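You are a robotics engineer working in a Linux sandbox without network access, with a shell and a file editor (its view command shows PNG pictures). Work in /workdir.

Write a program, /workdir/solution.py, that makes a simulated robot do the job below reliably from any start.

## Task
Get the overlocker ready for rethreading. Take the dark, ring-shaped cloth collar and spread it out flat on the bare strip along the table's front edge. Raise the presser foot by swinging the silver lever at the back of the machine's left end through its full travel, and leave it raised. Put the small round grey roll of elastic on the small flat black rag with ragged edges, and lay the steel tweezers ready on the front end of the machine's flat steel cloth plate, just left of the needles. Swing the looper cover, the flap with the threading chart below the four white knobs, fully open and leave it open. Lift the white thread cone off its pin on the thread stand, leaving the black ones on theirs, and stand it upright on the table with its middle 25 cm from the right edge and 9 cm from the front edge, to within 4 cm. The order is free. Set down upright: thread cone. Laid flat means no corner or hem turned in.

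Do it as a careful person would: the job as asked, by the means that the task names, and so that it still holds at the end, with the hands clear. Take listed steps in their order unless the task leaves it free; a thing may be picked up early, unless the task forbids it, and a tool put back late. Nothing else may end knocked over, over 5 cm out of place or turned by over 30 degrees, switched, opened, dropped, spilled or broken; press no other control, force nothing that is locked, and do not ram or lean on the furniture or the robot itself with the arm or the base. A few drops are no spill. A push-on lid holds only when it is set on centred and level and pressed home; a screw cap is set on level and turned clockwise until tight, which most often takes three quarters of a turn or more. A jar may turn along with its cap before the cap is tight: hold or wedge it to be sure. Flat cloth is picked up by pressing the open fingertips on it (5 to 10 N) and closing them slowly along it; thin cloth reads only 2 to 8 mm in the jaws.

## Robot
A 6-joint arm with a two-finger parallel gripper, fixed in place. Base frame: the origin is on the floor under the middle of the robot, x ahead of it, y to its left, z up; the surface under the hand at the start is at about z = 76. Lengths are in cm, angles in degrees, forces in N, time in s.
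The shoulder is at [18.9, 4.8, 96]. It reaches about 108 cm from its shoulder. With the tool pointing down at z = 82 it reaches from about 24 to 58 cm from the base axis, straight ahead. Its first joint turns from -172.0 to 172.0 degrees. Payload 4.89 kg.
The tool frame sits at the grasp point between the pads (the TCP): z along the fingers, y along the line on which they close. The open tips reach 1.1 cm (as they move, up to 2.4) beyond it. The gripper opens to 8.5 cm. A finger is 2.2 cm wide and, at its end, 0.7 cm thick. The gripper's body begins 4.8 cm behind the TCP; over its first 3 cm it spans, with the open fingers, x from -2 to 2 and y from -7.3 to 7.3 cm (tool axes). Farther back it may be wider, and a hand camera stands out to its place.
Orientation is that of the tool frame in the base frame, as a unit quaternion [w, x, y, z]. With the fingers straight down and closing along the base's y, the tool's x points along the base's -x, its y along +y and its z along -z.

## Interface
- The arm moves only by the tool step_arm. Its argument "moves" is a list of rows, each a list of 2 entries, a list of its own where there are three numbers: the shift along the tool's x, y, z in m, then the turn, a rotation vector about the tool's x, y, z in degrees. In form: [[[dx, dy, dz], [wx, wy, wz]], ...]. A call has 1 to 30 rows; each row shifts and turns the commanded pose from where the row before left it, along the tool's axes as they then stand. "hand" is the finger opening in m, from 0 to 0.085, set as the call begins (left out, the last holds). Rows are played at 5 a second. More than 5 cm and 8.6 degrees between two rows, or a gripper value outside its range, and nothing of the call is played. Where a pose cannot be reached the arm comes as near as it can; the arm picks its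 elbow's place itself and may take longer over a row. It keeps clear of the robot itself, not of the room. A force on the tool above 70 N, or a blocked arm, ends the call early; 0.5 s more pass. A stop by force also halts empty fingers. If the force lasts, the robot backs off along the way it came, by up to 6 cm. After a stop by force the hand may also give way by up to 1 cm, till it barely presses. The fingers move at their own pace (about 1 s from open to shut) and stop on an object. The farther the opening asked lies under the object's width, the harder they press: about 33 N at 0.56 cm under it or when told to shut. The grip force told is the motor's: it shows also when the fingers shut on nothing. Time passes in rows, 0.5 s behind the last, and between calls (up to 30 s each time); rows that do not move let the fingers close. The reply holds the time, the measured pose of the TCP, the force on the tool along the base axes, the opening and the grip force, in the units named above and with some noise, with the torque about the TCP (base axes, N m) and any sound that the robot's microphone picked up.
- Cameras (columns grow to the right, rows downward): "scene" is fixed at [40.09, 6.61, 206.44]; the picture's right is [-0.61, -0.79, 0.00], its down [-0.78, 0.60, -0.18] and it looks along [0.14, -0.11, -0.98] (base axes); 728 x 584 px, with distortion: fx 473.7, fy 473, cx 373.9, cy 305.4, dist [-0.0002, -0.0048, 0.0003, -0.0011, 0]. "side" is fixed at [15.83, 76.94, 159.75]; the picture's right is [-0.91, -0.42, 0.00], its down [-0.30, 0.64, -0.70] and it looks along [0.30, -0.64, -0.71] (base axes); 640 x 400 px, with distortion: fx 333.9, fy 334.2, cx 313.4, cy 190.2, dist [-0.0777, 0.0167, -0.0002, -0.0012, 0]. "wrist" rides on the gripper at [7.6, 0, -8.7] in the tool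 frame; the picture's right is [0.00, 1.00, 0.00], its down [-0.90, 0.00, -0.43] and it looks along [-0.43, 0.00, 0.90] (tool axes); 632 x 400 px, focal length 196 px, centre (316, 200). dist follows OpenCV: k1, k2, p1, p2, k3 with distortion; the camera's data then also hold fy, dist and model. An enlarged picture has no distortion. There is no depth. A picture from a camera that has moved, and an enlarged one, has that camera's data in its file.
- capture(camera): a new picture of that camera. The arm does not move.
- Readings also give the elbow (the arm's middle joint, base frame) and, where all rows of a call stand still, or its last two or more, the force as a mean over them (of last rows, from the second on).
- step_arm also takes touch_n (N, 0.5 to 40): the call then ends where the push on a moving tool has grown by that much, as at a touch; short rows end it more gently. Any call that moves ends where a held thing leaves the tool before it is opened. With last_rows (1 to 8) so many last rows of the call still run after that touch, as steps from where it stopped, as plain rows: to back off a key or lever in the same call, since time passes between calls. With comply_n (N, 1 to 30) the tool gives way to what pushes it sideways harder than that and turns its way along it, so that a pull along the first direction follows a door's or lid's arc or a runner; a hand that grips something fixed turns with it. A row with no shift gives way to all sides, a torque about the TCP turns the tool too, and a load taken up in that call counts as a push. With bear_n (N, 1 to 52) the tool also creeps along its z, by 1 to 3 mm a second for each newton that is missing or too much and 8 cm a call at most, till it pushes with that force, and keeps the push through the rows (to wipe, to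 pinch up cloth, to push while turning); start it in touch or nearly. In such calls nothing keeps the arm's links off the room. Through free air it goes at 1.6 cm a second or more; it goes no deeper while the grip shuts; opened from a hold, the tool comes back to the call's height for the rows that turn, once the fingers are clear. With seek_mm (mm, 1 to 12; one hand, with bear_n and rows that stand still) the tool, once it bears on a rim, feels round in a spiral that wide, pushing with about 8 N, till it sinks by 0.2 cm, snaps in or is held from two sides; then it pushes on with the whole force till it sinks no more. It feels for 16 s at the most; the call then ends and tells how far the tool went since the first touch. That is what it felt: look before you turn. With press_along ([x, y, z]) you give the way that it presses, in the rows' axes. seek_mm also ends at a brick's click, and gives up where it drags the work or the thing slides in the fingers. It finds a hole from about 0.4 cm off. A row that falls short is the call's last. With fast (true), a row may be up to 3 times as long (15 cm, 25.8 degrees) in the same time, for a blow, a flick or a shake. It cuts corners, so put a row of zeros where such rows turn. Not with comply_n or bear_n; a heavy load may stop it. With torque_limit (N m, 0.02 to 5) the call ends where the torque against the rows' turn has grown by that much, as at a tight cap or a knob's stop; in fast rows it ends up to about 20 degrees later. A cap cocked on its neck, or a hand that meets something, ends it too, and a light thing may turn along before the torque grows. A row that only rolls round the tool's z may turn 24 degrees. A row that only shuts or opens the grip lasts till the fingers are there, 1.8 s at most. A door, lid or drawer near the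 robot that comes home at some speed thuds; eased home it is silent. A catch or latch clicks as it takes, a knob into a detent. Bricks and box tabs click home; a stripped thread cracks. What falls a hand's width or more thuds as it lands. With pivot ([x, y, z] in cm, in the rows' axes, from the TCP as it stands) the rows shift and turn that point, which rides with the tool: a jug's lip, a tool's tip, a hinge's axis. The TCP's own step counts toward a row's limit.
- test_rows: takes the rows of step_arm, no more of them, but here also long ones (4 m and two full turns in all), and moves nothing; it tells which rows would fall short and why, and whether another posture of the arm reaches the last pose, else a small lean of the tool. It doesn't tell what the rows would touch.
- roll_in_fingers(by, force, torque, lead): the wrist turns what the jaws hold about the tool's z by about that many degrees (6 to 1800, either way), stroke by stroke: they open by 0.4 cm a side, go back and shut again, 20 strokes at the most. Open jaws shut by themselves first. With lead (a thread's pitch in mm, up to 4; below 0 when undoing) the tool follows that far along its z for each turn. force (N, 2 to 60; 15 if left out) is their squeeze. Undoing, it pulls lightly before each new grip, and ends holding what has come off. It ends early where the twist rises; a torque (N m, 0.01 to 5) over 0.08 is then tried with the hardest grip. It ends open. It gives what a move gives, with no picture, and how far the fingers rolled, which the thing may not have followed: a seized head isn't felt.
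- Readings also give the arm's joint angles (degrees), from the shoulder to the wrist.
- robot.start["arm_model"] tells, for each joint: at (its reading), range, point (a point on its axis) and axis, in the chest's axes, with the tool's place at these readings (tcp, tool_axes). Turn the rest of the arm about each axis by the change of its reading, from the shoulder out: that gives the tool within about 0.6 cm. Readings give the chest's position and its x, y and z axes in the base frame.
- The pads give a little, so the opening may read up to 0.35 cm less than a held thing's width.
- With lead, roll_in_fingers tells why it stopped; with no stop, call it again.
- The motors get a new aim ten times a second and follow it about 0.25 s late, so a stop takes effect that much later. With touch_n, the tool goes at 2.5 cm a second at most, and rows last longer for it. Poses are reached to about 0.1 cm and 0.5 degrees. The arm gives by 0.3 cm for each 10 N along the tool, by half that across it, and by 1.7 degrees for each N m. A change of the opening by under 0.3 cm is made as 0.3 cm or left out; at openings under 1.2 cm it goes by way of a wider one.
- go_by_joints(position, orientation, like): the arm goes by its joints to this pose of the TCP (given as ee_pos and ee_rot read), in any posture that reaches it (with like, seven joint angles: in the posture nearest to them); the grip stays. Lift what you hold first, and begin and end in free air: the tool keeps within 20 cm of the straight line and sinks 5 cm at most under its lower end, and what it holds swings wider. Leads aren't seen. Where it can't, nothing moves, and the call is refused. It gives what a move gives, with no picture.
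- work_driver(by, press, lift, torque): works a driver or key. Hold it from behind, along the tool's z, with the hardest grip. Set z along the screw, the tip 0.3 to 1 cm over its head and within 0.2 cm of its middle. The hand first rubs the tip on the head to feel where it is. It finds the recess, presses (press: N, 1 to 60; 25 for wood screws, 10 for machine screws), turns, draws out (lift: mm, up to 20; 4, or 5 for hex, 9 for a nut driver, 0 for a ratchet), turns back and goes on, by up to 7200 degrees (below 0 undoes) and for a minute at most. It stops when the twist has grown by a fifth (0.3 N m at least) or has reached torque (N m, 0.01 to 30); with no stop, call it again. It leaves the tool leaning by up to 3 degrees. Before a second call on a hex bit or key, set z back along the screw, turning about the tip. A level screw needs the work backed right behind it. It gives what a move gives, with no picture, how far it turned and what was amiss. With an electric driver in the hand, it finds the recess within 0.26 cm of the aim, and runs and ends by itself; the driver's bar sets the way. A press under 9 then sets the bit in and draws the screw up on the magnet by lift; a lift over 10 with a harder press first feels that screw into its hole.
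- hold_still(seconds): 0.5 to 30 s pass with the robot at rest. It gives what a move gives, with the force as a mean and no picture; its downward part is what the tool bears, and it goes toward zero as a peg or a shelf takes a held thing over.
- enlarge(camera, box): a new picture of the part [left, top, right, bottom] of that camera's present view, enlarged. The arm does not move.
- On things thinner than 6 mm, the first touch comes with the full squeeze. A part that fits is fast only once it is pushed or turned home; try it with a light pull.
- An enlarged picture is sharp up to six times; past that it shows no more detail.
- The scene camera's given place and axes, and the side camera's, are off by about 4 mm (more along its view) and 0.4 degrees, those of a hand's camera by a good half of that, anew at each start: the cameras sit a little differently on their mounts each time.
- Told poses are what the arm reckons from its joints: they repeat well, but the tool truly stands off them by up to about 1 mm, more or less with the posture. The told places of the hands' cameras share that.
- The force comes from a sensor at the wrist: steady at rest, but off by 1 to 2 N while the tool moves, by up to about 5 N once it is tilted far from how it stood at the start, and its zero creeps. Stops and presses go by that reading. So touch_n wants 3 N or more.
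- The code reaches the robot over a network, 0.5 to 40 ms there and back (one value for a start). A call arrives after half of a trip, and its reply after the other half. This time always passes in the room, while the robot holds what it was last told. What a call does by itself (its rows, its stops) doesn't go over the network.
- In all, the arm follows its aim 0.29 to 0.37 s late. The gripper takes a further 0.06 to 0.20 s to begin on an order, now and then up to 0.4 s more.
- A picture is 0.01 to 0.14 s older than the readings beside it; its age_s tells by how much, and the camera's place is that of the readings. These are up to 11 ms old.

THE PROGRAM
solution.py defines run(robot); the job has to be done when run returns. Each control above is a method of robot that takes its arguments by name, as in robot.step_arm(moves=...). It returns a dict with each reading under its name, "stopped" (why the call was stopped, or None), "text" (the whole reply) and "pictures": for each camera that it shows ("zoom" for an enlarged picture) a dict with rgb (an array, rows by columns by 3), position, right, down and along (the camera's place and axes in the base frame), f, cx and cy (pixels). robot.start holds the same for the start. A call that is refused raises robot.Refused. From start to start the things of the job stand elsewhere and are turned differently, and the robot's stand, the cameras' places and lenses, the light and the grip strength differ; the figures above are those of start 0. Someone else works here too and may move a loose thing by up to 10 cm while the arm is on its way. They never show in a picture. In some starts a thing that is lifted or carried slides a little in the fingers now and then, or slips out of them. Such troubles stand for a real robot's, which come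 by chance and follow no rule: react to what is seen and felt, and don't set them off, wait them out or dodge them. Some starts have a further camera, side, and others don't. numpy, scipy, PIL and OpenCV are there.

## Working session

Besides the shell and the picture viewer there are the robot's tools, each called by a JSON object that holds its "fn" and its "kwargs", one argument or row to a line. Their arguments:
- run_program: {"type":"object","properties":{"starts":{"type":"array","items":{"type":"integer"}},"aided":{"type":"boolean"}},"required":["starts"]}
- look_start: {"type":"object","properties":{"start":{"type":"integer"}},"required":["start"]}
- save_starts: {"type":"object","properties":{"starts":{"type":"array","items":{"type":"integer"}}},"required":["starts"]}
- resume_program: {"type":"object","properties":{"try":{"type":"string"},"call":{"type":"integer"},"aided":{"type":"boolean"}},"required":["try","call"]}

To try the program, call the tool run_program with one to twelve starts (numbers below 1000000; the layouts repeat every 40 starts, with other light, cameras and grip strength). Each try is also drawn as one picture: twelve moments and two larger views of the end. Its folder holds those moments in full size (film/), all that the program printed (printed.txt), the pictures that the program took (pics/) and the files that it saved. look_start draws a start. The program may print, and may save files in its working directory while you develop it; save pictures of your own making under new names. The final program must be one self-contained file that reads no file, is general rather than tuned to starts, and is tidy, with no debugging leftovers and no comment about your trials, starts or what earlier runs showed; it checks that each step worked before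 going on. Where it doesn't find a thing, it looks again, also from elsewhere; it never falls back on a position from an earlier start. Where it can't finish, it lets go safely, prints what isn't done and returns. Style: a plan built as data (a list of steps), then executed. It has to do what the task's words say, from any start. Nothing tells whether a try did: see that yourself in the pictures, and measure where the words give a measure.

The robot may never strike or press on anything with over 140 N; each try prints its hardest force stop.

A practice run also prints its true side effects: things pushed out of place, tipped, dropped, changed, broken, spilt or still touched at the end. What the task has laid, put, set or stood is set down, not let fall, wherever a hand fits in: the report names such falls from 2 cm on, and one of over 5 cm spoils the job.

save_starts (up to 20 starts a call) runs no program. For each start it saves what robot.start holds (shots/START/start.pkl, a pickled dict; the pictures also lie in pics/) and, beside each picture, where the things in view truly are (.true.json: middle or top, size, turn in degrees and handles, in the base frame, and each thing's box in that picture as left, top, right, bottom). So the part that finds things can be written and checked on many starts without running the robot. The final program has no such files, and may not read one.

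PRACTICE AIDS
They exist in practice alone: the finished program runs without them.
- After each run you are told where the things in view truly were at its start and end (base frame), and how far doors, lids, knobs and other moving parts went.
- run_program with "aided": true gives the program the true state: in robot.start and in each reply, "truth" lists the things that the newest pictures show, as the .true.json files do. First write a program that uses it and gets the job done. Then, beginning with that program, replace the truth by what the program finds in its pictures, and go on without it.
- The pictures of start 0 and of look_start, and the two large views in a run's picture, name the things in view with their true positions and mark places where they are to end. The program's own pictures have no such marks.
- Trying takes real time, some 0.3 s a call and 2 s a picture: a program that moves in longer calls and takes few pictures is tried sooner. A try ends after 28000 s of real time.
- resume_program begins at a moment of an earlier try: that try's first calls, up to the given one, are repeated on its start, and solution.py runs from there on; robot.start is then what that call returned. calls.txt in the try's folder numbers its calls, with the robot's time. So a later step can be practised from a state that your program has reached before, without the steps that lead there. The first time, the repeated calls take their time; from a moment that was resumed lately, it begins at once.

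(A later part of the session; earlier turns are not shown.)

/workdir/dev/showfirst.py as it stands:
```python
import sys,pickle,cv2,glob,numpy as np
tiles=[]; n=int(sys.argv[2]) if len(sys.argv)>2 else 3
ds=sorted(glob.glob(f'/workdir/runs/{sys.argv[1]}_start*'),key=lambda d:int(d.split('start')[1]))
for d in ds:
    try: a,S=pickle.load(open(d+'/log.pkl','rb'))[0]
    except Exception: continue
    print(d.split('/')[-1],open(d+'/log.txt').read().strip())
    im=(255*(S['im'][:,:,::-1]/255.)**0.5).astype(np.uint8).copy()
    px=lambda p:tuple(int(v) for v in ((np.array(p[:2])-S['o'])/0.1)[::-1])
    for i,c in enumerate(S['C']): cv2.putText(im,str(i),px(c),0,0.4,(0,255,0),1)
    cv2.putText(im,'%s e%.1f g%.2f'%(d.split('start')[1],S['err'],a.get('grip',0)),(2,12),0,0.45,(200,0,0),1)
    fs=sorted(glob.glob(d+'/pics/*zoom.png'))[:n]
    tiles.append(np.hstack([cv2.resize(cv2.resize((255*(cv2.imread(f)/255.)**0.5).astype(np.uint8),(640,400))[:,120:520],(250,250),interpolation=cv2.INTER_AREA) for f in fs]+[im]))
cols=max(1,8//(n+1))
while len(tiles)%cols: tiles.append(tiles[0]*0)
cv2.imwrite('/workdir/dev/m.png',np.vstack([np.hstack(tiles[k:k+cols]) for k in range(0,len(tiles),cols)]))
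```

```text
truly, parts that move: foot lifter lever turns from 0 (shut) to 40 (open) degrees: -0 at the start, -0 to -0 on the way, -0 at the end; looper cover turns from 0 (shut) to 80 (open) degrees: -0 at the start, -0 to -0 on the way, -0 at the end; lamp head turns from -50 (shut) to 50 (open) degrees: 0 at the start, 0 to 0 on the way, 0 at the end; foot pressure screw turns from -180 (shut) to 180 (open) degrees: 0 at the start, 0 to 0 on the way, 0 at the end; lamp neck turns from -25 (shut) to 70 (open) degrees: 0 at the start, 0 to 0 on the way, 0 at the end; left needle tension knob turns from -120 (shut) to 120 (open) degrees: 0 at the start, 0 to 0 on the way, 0 at the end; needle bar slides from 0 (shut) to 20 (open) mm: 0 at the start, 0 to 0 on the way, 0 at the end; right needle tension knob turns from -120 (shut) to 120 (open) degrees: 0 at the start, 0 to 0 on the way, 0 at the end

start 29: the program ran to its end; ended at 28 s after 20 calls; force stops 0; side effects: none; picture: runs/018_start29/film.png
truly, at the start (base frame, cm): collar middle [63.3, 8.1, 80.2], its own corners [[61.8, 10.7, 76.1], [60.1, 3.6, 77.1], [66.8, 3.4, 82.6], [68.8, 12.4, 76.3]], 67% lying open; sewing table front top [35.5, 1.0, 76.0], turned -90.0 degrees; foot lifter lever middle [83.0, 4.8, 95.0], turned to -0.0 degrees (shut 0.0, open 40.0); elastic roll middle [45.4, -18.6, 76.6], turned 100.0 degrees; rag middle [60.2, -37.3, 76.2], its own corners [[58.2, -28.6, 76.1], [55.3, -43.9, 76.2], [65.9, -44.8, 76.1], [64.4, -30.1, 76.1]], 100% lying open; tweezers middle [57.2, -17.4, 76.4], turned -82.0 degrees; cloth plate top [66.0, 3.0, 82.5], turned -90.0 degrees; looper cover middle [66.7, -13.4, 84.5], turned to -0.0 degrees (shut 0.0, open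 80.0); part-used thread cone middle [78.2, -47.4, 98.4], turned -30.0 degrees; lamp head middle [65.2, -2.2, 108.6], turned to 0.0 degrees (shut -50.0, open 50.0); foot pressure screw middle [75.8, -1.0, 100.6], turned to 0.0 degrees (shut -180.0, open 180.0); left needle tension knob middle [65.8, -9.9, 93.7], turned to 0.0 degrees (shut -120.0, open 120.0); lamp neck middle [74.7, -13.2, 105.2], turned to 0.0 degrees (shut -25.0, open 70.0); needle bar middle [69.1, -1.6, 87.6], slid to 0.0 (shut 0.0, open 2.0); right needle tension knob middle [65.8, -13.1, 93.7], turned to 0.0 degrees (shut -120.0, open 120.0); oil plug middle [77.4, -10.5, 99.6], turned -90.0 degrees
truly, at the end (base frame, cm): collar middle [38.4, 31.6, 76.9], its own corners [[36.6, 32.8, 77.3], [32.7, 30.8, 76.1], [41.1, 26.7, 76.1], [39.2, 41.0, 76.6]], 80% lying open; sewing table front top [35.5, 1.0, 76.0], turned -90.0 degrees; foot lifter lever middle [83.0, 4.8, 95.0], turned to -0.0 degrees (shut 0.0, open 40.0); elastic roll middle [45.4, -18.6, 76.6], turned 100.0 degrees; rag middle [60.2, -37.3, 76.2], its own corners [[58.2, -28.6, 76.1], [55.3, -43.9, 76.2], [65.9, -44.8, 76.1], [64.4, -30.1, 76.1]], 100% lying open; tweezers middle [57.2, -17.4, 76.4], turned -82.0 degrees; cloth plate top [66.0, 3.0, 82.5], turned -90.0 degrees; looper cover middle [66.7, -13.4, 84.5], turned to -0.0 degrees (shut 0.0, open 80.0); part-used thread cone middle [78.2, -47.4, 98.4], turned -30.0 degrees; shirt front piece middle [66.5, 28.0, 76.3], its own corners [[54.1, 39.9, 76.3], [57.5, 16.7, 76.3], [83.1, 21.7, 76.1], [72.7, 37.2, 76.5]], 100% lying open; lamp head middle [65.2, -2.2, 108.6], turned to 0.0 degrees (shut -50.0, open 50.0); needle bar middle [69.1, -1.6, 87.6], slid to 0.0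 (shut 0.0, open 2.0)
truly, parts that move: foot lifter lever turns from 0 (shut) to 40 (open) degrees: -0 at the start, -0 to -0 on the way, -0 at the end; looper cover turns from 0 (shut) to 80 (open) degrees: -0 at the start, -0 to -0 on the way, -0 at the end; lamp head turns from -50 (shut) to 50 (open) degrees: 0 at the start, 0 to 0 on the way, 0 at the end; foot pressure screw turns from -180 (shut) to 180 (open) degrees: 0 at the start, 0 to 0 on the way, 0 at the end; left needle tension knob turns from -120 (shut) to 120 (open) degrees: 0 at the start, 0 to 0 on the way, 0 at the end; lamp neck turns from -25 (shut) to 70 (open) degrees: 0 at the start, 0 to 0 on the way, 0 at the end; needle bar slides from 0 (shut) to 20 (open) mm: 0 at the start, 0 to 0 on the way, 0 at the end; right needle tension knob turns from -120 (shut) to 120 (open) degrees: 0 at the start, 0 to 0 on the way, 0 at the end

start 33: the program ran to its end; ended at 29 s after 20 calls; force stops 0; side effects: none; picture: runs/018_start33/film.png
truly, at the start (base frame, cm): collar middle [63.3, 8.1, 80.2], its own corners [[61.8, 10.7, 76.1], [60.1, 3.6, 77.1], [66.8, 3.4, 82.6], [68.8, 12.5, 76.3]], 67% lying open; sewing table front top [35.5, 1.0, 76.0], turned -90.0 degrees; foot lifter lever middle [83.0, 4.8, 95.0], turned to -0.0 degrees (shut 0.0, open 40.0); elastic roll middle [49.8, -18.9, 76.6], turned -177.0 degrees; rag middle [60.3, -37.3, 76.2], its own corners [[58.2, -28.6, 76.1], [55.4, -43.9, 76.2], [66.0, -44.8, 76.1], [64.4, -30.1, 76.1]], 100% lying open; tweezers middle [57.2, -17.4, 76.4], turned -82.0 degrees; cloth plate top [66.0, 3.0, 82.5], turned -90.0 degrees; looper cover middle [66.7, -13.3, 84.5], turned to -0.0 degrees (shut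 0.0, open 80.0); part-used thread cone middle [78.2, -47.4, 98.4], turned -30.0 degrees; machine thread middle [70.8, -28.5, 106.5]; machine thread middle [74.2, -25.7, 106.5]; needle magnet middle [70.4, -26.5, 98.8], turned -70.0 degrees; lamp head middle [65.2, -2.2, 108.6], turned to 0.0 degrees (shut -50.0, open 50.0); machine thread middle [78.0, -19.7, 107.5]; lower looper tension knob middle [65.8, -19.5, 93.7], turned to 0.0 degrees (shut -120.0, open 120.0); lamp neck middle [74.7, -13.2, 105.2], turned to 0.0 degrees (shut -25.0, open 70.0)
truly, at the end (base frame, cm): collar middle [38.3, 31.5, 76.9], its own corners [[36.5, 32.5, 77.4], [32.6, 30.9, 76.1], [41.2, 26.6, 76.2], [38.9, 40.9, 77.0]], 80% lying open; sewing table front top [35.5, 1.0, 76.0], turned -90.0 degrees; foot lifter lever middle [83.0, 4.8, 95.0], turned to -0.0 degrees (shut 0.0, open 40.0); elastic roll middle [49.8, -18.9, 76.6], turned -177.0 degrees; rag middle [60.3, -37.3, 76.2], its own corners [[58.2, -28.6, 76.1], [55.4, -43.9, 76.2], [66.0, -44.8, 76.1], [64.4, -30.1, 76.1]], 100% lying open; tweezers middle [57.2, -17.4, 76.4], turned -82.0 degrees; cloth plate top [66.0, 3.0, 82.5], turned -90.0 degrees; looper cover middle [66.7, -13.3, 84.5], turned to -0.0 degrees (shut 0.0, open 80.0); part-used thread cone middle [78.2, -47.4, 98.4], turned -30.0 degrees; shirt front piece middle [66.5, 28.0, 76.3], its own corners [[54.1, 39.9, 76.3], [57.5, 16.8, 76.3], [83.1, 21.8, 76.1], [72.7, 37.2, 76.5]], 100% lying open; lamp head middle [65.2, -2.2, 108.6], turned to 0.0 degrees (shut -50.0, open 50.0); needle bar middle [69.1, -1.6, 87.6], slid to 0.0 (shut 0.0, open 2.0)
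truly, parts that move: foot lifter lever turns from 0 (shut) to 40 (open) degrees: -0 at the start, -0 to -0 on the way, -0 at the end; looper cover turns from 0 (shut) to 80 (open) degrees: -0 at the start, -0 to -0 on the way, -0 at the end; lamp head turns from -50 (shut) to 50 (open) degrees: 0 at the start, 0 to 0 on the way, 0 at the end; lower looper tension knob turns from -120 (shut) to 120 (open) degrees: 0 at the start, 0 to 0 on the way, 0 at the end; lamp neck turns from -25 (shut) to 70 (open) degrees: 0 at the start, 0 to 0 on the way, 0 at the end; left needle tension knob turns from -120 (shut) to 120 (open) degrees: 0 at the start, 0 to 0 on the way, 0 at the end; right needle tension knob turns from -120 (shut) to 120 (open) degrees: 0 at the start, 0 to 0 on the way, 0 at the end; foot pressure screw turns from -180 (shut) to 180 (open) degrees: 0 at the start, 0 to 0 on the way, 0 at the end
```

```bash
cd /workdir; python3 dev/showfirst.py 018 | cut -c1-170
```

```text
018_start8 0 {'c': (65.3, -5.7), 'az': 30, 'tilt': 38, 'op': 2.4, 'yaw': 0, 'k': 1.3, 'grip': 0.21} -> err 12.0 open 0.75 top 78.3 area 89
018_start10 0 {'c': (65.3, -5.7), 'az': 30, 'tilt': 38, 'op': 2.4, 'yaw': 0, 'k': 1.3, 'grip': 0.16} -> err 12.7 open 0.67 top 78.7 area 78
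018_start13 0 {'c': (65.3, -5.7), 'az': 30, 'tilt': 38, 'op': 2.4, 'yaw': 0, 'k': 1.3, 'grip': 0.25} -> err 8.5 open 0.86 top 78.5 area 100
018_start25 0 {'c': (62.2, -7.2), 'az': 0, 'tilt': 30, 'op': 2.2, 'yaw': -35, 'k': 1.3, 'grip': 0.17} -> err 9.8 open 0.58 top 80.5 area 70
018_start26 0 {'c': (62.2, -7.2), 'az': 0, 'tilt': 30, 'op': 2.2, 'yaw': -35, 'k': 1.3, 'grip': 0.22} -> err 4.1 open 0.87 top 79.0 area 103
018_start27 0 {'c': (62.2, -7.2), 'az': 0, 'tilt': 30, 'op': 2.2, 'yaw': -35, 'k': 1.3, 'grip': 0.2} -> err 3.7 open 1.00 top 78.3 area 121
018_start28 0 {'c': (62.2, -7.2), 'az': 0, 'tilt': 30, 'op': 2.2, 'yaw': 0, 'k': 0.9, 'grip': 0.21} -> err 6.4 open 0.94 top 78.6 area 105
018_start29 0 {'c': (62.2, -7.2), 'az': 0, 'tilt': 30, 'op': 2.2, 'yaw': 0, 'k': 0.9, 'grip': 0.21} -> err 7.3 open 0.80 top 78.7 area 97
018_start33 0 {'c': (62.2, -7.2), 'az': 0, 'tilt': 30, 'op': 2.2, 'yaw': 0, 'k': 0.9, 'grip': 0.21} -> err 7.4 open 0.80 top 78.7 area 97
```

View /workdir/dev/m.png

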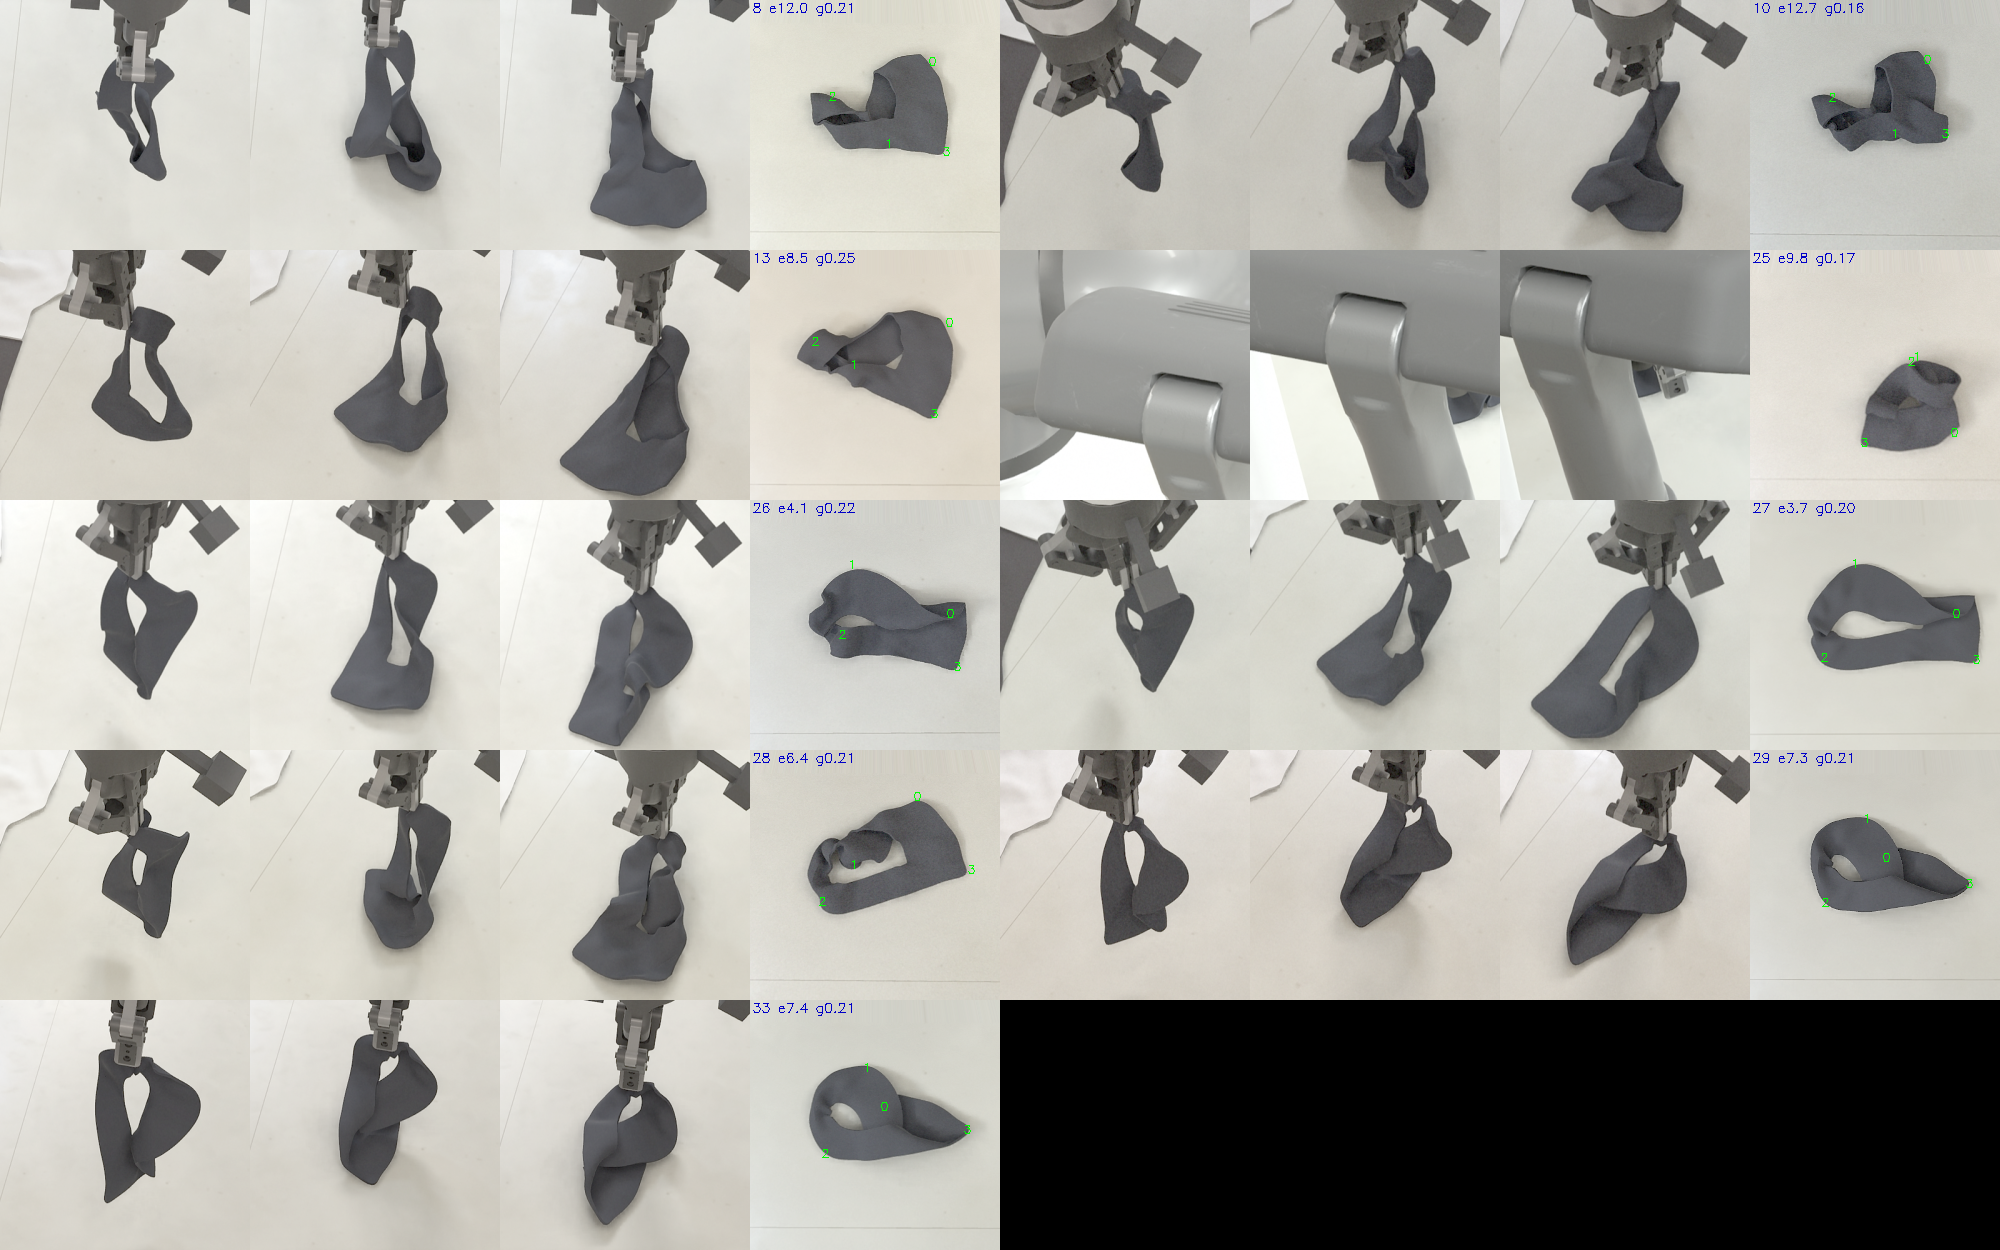

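```bash
cd /workdir; ls; ls dev runs; cat dev/lib0.py dev/lib1.py dev/cl.py dev/cl2.py dev/mk.sh
```

```text
dev
pics
runs
shots
solution.py
start0
dev:
cl.py
cl2.py
common.py
e1.py
e10.py
e11.py
e12.py
e2.py
e3.py
e4.py
e5.py
e6.py
e7.py
e8.py
e9.py
k1.py
kin.py
lib0.py
lib1.py
m.png
m2.png
mk.sh
mont.py
showfirst.py
showlog.py
starts_tab.py
tri1.py

runs:
003_start0
004_start0
005_start0
006_start10
006_start13
006_start16
006_start8
007_start13
008_start13
009_start13
009_start16
010_start10
011_start0
012_start0
013_start0
014_start0
015_start9
016_start10
016_start13
016_start16
016_start8
017_start8
018_start10
018_start13
018_start16
018_start18
018_start23
018_start25
018_start26
018_start27
018_start28
018_start29
018_start33
018_start8
import numpy as np, cv2, pickle, time
from scipy.spatial.transform import Rotation as Rot
def Rz(a):
    c,s=np.cos(a),np.sin(a); return np.array([[c,-s,0],[s,c,0],[0,0,1.]])
def q2R(q): return Rot.from_quat([q[1],q[2],q[3],q[0]]).as_matrix()
def R2q(R):
    x,y,z,w=Rot.from_matrix(R).as_quat(); return [float(w),float(x),float(y),float(z)]
def unit(v):
    v=np.asarray(v,float); return v/np.linalg.norm(v)
def frame(z,x):
    z=unit(z); x=np.asarray(x,float); x=unit(x-z*(x@z)); return np.c_[x,np.cross(z,x),z]
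DOWN=frame([0,0,-1],[-1,0,0])
class Arm:
    def __init__(s,robot):
        s.r=robot; s.last=robot.start
    def pose(s): return np.array(s.last['ee_pos'],float), q2R(s.last['ee_rot'])
    def rows(s,way,step=4.0,turn=7.5):
        p,R=s.pose(); rows=[]
        for (q,Q) in way:
            q=np.asarray(q,float); Q=R if Q is None else Q
            w=Rot.from_matrix(R.T@Q).as_rotvec()
            n=max(1,int(np.ceil(max(np.linalg.norm(q-p)/step,np.degrees(np.linalg.norm(w))/turn))))
            d=(q-p)/n; dR=Rot.from_rotvec(w/n).as_matrix()
            for k in range(n):
                rows.append([(R.T@d/100).tolist(),np.degrees(w/n).tolist()]); R=R@dR
            p=q;R=Q
        return rows
    def go(s,*way,step=4.0,turn=7.5,**kw):
        rows=s.rows(way,step,turn)
        for k in range(0,len(rows),30):
            s.last=s.r.step_arm(moves=rows[k:k+30],**kw)
            if s.last['stopped']: print('STOP',s.last['stopped']); break
        L=s.last
        print('go',np.round(way[-1][0],1),'->',L['ee_pos'],'F',L['force'],'open',L['opening'],'J',L['joint angles'],'t',L['clock'],list(L.get('pictures',{})))
        return L
    def still(s,n=1,**kw):
        s.last=s.r.step_arm(moves=[[[0,0,0],[0,0,0]]]*n,**kw); L=s.last
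        print('still',L['ee_pos'],'F',L['force'],'open',L['opening'],L['grasp_force'],L['stopped']); return L
CAM=np.array([7.6,0,-8.7])
def view(cam,target,x):
    R=frame(np.array(target,float)-np.array(cam,float),x)
    return np.array(cam,float)-R@CAM,R
def zoom(robot,target,half,pic):
    c=pic; d=np.array(target,float)-c['position']; z=d@c['along']
    u=c['cx']+c['f']*(d@c['right'])/z; v=c['cy']+c['f']*(d@c['down'])/z
    h=c['f']*half/z
    return u,v,h
def wzoom(A,target,half):
    p,R=A.pose(); d=R.T@(np.array(target,float)-p)-CAM
    z=d@[-.4327,0,.9015]; u=316+196*d[1]/z; v=200+196*(d@[-.9015,0,-.4327])/z; h=196*half/z
    box=[int(max(0,u-1.58*h)),int(max(0,v-h)),int(min(632,u+1.58*h)),int(min(400,v+h))]
    return A.r.enlarge(camera='wrist',box=box)
_PICS={}
def szoom(robot,cam,target,half):
    if cam not in _PICS: _PICS[cam]=robot.start.get('pictures',{}).get(cam) or robot.capture(camera=cam)['pictures'][cam]
    u,v,h=zoom(robot,target,half,_PICS[cam]); H,W=_PICS[cam]['rgb'].shape[:2]
    box=[int(max(0,u-h*W/H)),int(max(0,v-h)),int(min(W,u+h*W/H)),int(min(H,v+h))]
    return robot.enlarge(camera=cam,box=box)
def truth(r,*names):
    for t in r.get('truth',[]) or []:
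        if t['name'] in names: print('  TRUTH',{k:v for k,v in t.items() if k!='box'})
def lean(az,tilt,xs=-1):
    a,t=np.radians(az),np.radians(tilt); h=np.array([np.cos(a),np.sin(a),0])
    return frame(h*np.sin(t)+np.array([0,0,-np.cos(t)]),xs*(h*np.cos(t)+np.array([0,0,np.sin(t)])))
UP=np.array([0,0,1.])
class X(Arm):
    """experiment helper: poses in model coordinates"""
    def __init__(s,robot,sid=None):
        Arm.__init__(s,robot)
        s.id=sid if sid is not None else min(STARTS,key=lambda i:np.linalg.norm(np.array(STARTS[i][0])-robot.start['ee_pos']))
        a,tx,ty=STARTS[s.id][1]; s.M=Rz(a); s.t=np.array([tx,ty,0]); s.quiet=False
    def b(s,p): return s.M@np.asarray(p,float)+s.t
    def m(s,p): return (np.asarray(p,float)-s.t)@s.M
    def now(s):
        p,R=s.pose(); return s.m(p),s.M.T@R
    def mv(s,*way,step=4.0,turn=7.5,**kw):
        rows=s.rows([(s.b(p),None if R is None else s.M@R) for p,R in way],step,turn)
        for k in range(0,len(rows),30):
            s.last=s.r.step_arm(moves=rows[k:k+30],**kw)
            if s.last['stopped']: break
        L=s.last; p=s.now()[0]
        if not s.quiet or (np.linalg.norm(p-way[-1][0])>0.6 and not L['stopped']): print('mv',np.round(way[-1][0],1),'->',np.round(p,2),'F',L['force'],'op',L['opening'],'t',L['clock'],(L['stopped'] or '')[:50])
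        return L
    def hold(s,n=1,**kw):
        s.last=s.r.step_arm(moves=[[[0,0,0],[0,0,0]]]*n,**kw); L=s.last
        if not s.quiet: print('hold',np.round(s.now()[0],2),'F',L['force'],'op',L['opening'],L['grasp_force'])
        return L
    def downax(s): return (s.pose()[1].T@-UP).tolist()
    def tr(s,r,tag,*names):
        for t in r.get('truth',[]) or []:
            if t['name']=='collar' and 'collar' in names: print('  ',tag,'open',t['lies_open'],'top',t['top_z'],'c',np.round(s.m(t['centre']),1),'own',np.round([s.m(c) for c in t['own_corners']],1).tolist())
            elif t['name'] in names: print('  ',tag,t['name'],np.round(s.m(t['centre']),1),{k:t[k] for k in ('now','yaw','tilt') if k in t})
    def side(s,t,half=11,tag='',names=('collar',),cam='side'):
        s.tr(szoom(s.r,cam,s.b(t),half),tag,*names)
    def wrist(s,t,half=11,tag='',names=('collar',)):
        s.tr(wzoom(s,s.b(t),half),tag,*names)
def tipz(op): return np.interp(op,[0,2,3.5,5,7,8.5],[2.4,2.38,2.3,2.1,1.65,1.1])
def pinch(A,c,R,op,via=None,bear=6):
    c=np.array(c,float); tilt=np.degrees(np.arccos(min(1,-R[2,2]))); p=c-(0.66*R[:,0] if tilt>5 else 0)-tipz(op)*R[:,2]
    A.mv(*([(via,R)] if via else []),(p+3*UP,R),hand=op/100)
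    A.mv((p-1*UP,R),step=0.5,touch_n=4)
    A.hold(3,bear_n=bear,press_along=A.downax())
    A.hold(4,bear_n=bear,press_along=A.downax(),hand=0.0)
    return A.now()[0]
def release(A,op=0.05):
    p,R=A.now()
    A.mv((p-2*UP,R),step=0.4,touch_n=4)
    A.hold(5,bear_n=4,press_along=A.downax(),hand=op)
    p,R=A.now(); A.mv((p+6*UP,R),step=1.5)
def top(A,c,tag='END'):
    A.mv(([c[0]+6,c[1],92],DOWN),hand=0.085); A.wrist([c[0],c[1],76],13,tag)
def own(A,r):
    for t in r['truth']:
        if t['name']=='collar': return np.array([A.m(c) for c in t['own_corners']]),A.m(t['centre']),t
def top2(A,c,tag):
    A.mv(([c[0]+6,c[1],92],DOWN),hand=0.085); r=wzoom(A,A.b([c[0],c[1],76]),13); C,c,t=own(A,r)
    print(tag,'open',t['lies_open'],'top',t['top_z'],'sides',np.round(np.linalg.norm(C-np.roll(C,-1,0),axis=1),1),'diag',np.round(np.linalg.norm(C[:2]-C[2:],axis=1),1))
    return C,c
def yawR(d):
    """vertical tool, closing axis (tool y) along +-d, the one nearer to DOWN; returns R and the sign of d along tool y"""
    d=unit([d[0],d[1],0]); s=1 if d[1]>=0 else -1
    return frame([0,0,-1],np.cross(s*d,[0,0,-1])),s
def lay(A,s,c,hang,run,op=0.03,shots=True,speed=1):
    """drag toward s*y"""
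    R=DOWN; c=np.array([c[0],c[1],0.]); d=np.array([0,s,0.])
    a=c+d*(6.5-run)
    A.mv((a+[0,0,78.5+hang+3],R),step=3); A.hold(3)
    if shots: A.side(a+[0,0,86])
    A.mv((a+[0,0,78.5+hang],R),(c+d*6.5+[0,0,79.3],R),step=speed)
    release(A,op)
RES=0.1
def ortho_m(A,c,cen,half,z):
    g=np.arange(-half,half,RES); X,Y=np.meshgrid(cen[0]+g,cen[1]+g,indexing='ij')
    P=np.c_[X.ravel(),Y.ravel(),np.full(X.size,z)]@A.M.T+A.t-c['position']; d=P@c['along']
    u=(c['cx']+c['f']*(P@c['right'])/d).reshape(X.shape).astype(np.float32); v=(c['cy']+c['f']*(P@c['down'])/d).reshape(X.shape).astype(np.float32)
    return cv2.remap(np.ascontiguousarray(c['rgb']),u,v,cv2.INTER_LINEAR,borderMode=cv2.BORDER_REPLICATE)
def see(A,cen):
    for k in range(2):
        A.mv(([cen[0]+6.5,cen[1],96],DOWN),hand=0.085); r=wzoom(A,A.b([cen[0],cen[1],76]),13.5); c=r['pictures']['zoom']
        im=ortho_m(A,c,cen,12.5,76.4); g=im.astype(float).mean(2); m=(g<0.42*np.percentile(g,70)).astype(np.uint8)
        n,lab,st,ce=cv2.connectedComponentsWithStats(m); i=1+np.argmax(st[1:,4]); m=(lab==i).astype(np.uint8)
        mid=np.array(cen[:2])-12.5+ce[i][::-1]*RES
        if not(m[0].any() or m[-1].any() or m[:,0].any() or m[:,-1].any()): break
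        if k==0: cen=mid
    C,_,t=own(A,r); d=np.r_[np.linalg.norm(C-np.roll(C,-1,0),axis=1),np.linalg.norm(C[:2]-C[2:],axis=1)]
    err=np.max(np.array([11.5,11.2,15.4,9.1,15,17.8])-d)
    return dict(im=im,m=m,o=np.array(cen[:2])-12.5,mid=mid,C=C,err=err,open=t['lies_open'],top=t['top_z'],area=m.sum()*RES**2)
def outline(S):
    from scipy.ndimage import gaussian_filter1d as gf
    c=max(cv2.findContours(S['m'],cv2.RETR_EXTERNAL,cv2.CHAIN_APPROX_NONE)[0],key=len)[:,0,::-1]*RES+S['o']
    s=gf(c,12,axis=0,mode='wrap'); t=np.roll(s,-3,0)-np.roll(s,3,0); n=np.c_[t[:,1],-t[:,0]]; n/=np.linalg.norm(n,axis=1)[:,None]
    if np.mean(np.sum(n*(c-c.mean(0)),1))<0: n=-n
    return c,n
def shake(A,kind):
    Z=[0,0,0]
    if kind=='v': rows=[[[0,0,-.07],Z],[Z,Z],[[0,0,.07],Z],[Z,Z]]*3
    if kind=='y': rows=[[[0,.03,0],Z],[[0,-.06,0],Z],[[0,.03,0],Z]]*5
    A.last=A.r.step_arm(moves=rows,fast=True); A.hold(5)
def lay2(A,s,c,hang,k,op,extra=0,shk=None,shots=False,step=2):
    R=DOWN; c=np.array([c[0],c[1],0.]); d=np.array([0,s,0.]); e=c+d*6.5
    a=e-d*(hang*k+extra)
    A.mv((a+[0,0,78.5+hang+3],R),step=3)
    if shk:
        if shots: A.hold(3); A.side(a+[0,0,87])
        shake(A,shk)
    else: A.hold(3)
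    if shots: A.side(a+[0,0,87])
    A.mv((a+[0,0,78.5+hang],R),(e-d*extra+[0,0,80],R),(e+[0,0,79.4],R),step=step)
    p,R=A.now(); A.mv((p-2*UP,R),step=0.4,touch_n=4)
    A.hold(3,bear_n=4,press_along=A.downax(),hand=op/100)
    A.mv((A.now()[0]+4*UP,R),step=2)
def pinch2(A,q,n,op):
    R,s=yawR(n); p=np.array([q[0],q[1],76.2+tipz(op)])
    A.mv((p+1.8*UP,R),hand=op/100); A.mv((p-1*UP,R),step=0.5,touch_n=4)
    A.hold(2,bear_n=6,press_along=A.downax()); L=A.hold(3,bear_n=6,press_along=A.downax(),hand=0.0)
    return A.now()[0],R,s,L['opening']
def rec(log,act,S):
    log.append((act,S)); pickle.dump(log,open('log.pkl','wb'))
    open('log.txt','a').write('%d %s -> err %.1f open %.2f top %.1f area %.0f\n'%(len(log)-1,act,S['err'],S['open'],S['top'],S['area']))
def lay3(A,s,c,hang=16,k=1.3,op=2.4,yaw=0,roll=0,shots=(0.5,0.85),step=2,side=0):
    R=Rz(np.radians(yaw))@DOWN; c=np.array([c[0],c[1],0.]); d=np.array([0,s,0.]); e=c+d*6.5+[0,0,79.6]
    a=c+d*(6.5-hang*k)+[0,0,78.5+hang]
    A.mv((a+3*UP,R),step=3); A.hold(2)
    if shots: A.side(a-8*UP)
    A.mv((a,R))
    for f in shots:
        A.mv((a+(e-a)*f,R),step=step); A.side((a+(e-a)*f)*[1,1,0]+[0,-5*s,79])
    A.mv((e,R),step=step)
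    p,R=A.now(); A.mv((p-2*UP,R),step=0.4,touch_n=4)
    A.hold(3,bear_n=4,press_along=A.downax(),hand=op/100)
    A.mv((A.now()[0]+4*UP,R),step=2)
#!/bin/bash
cat /workdir/dev/lib0.py /workdir/dev/starts_tab.py /workdir/dev/lib1.py "$@" > /workdir/solution.py
```

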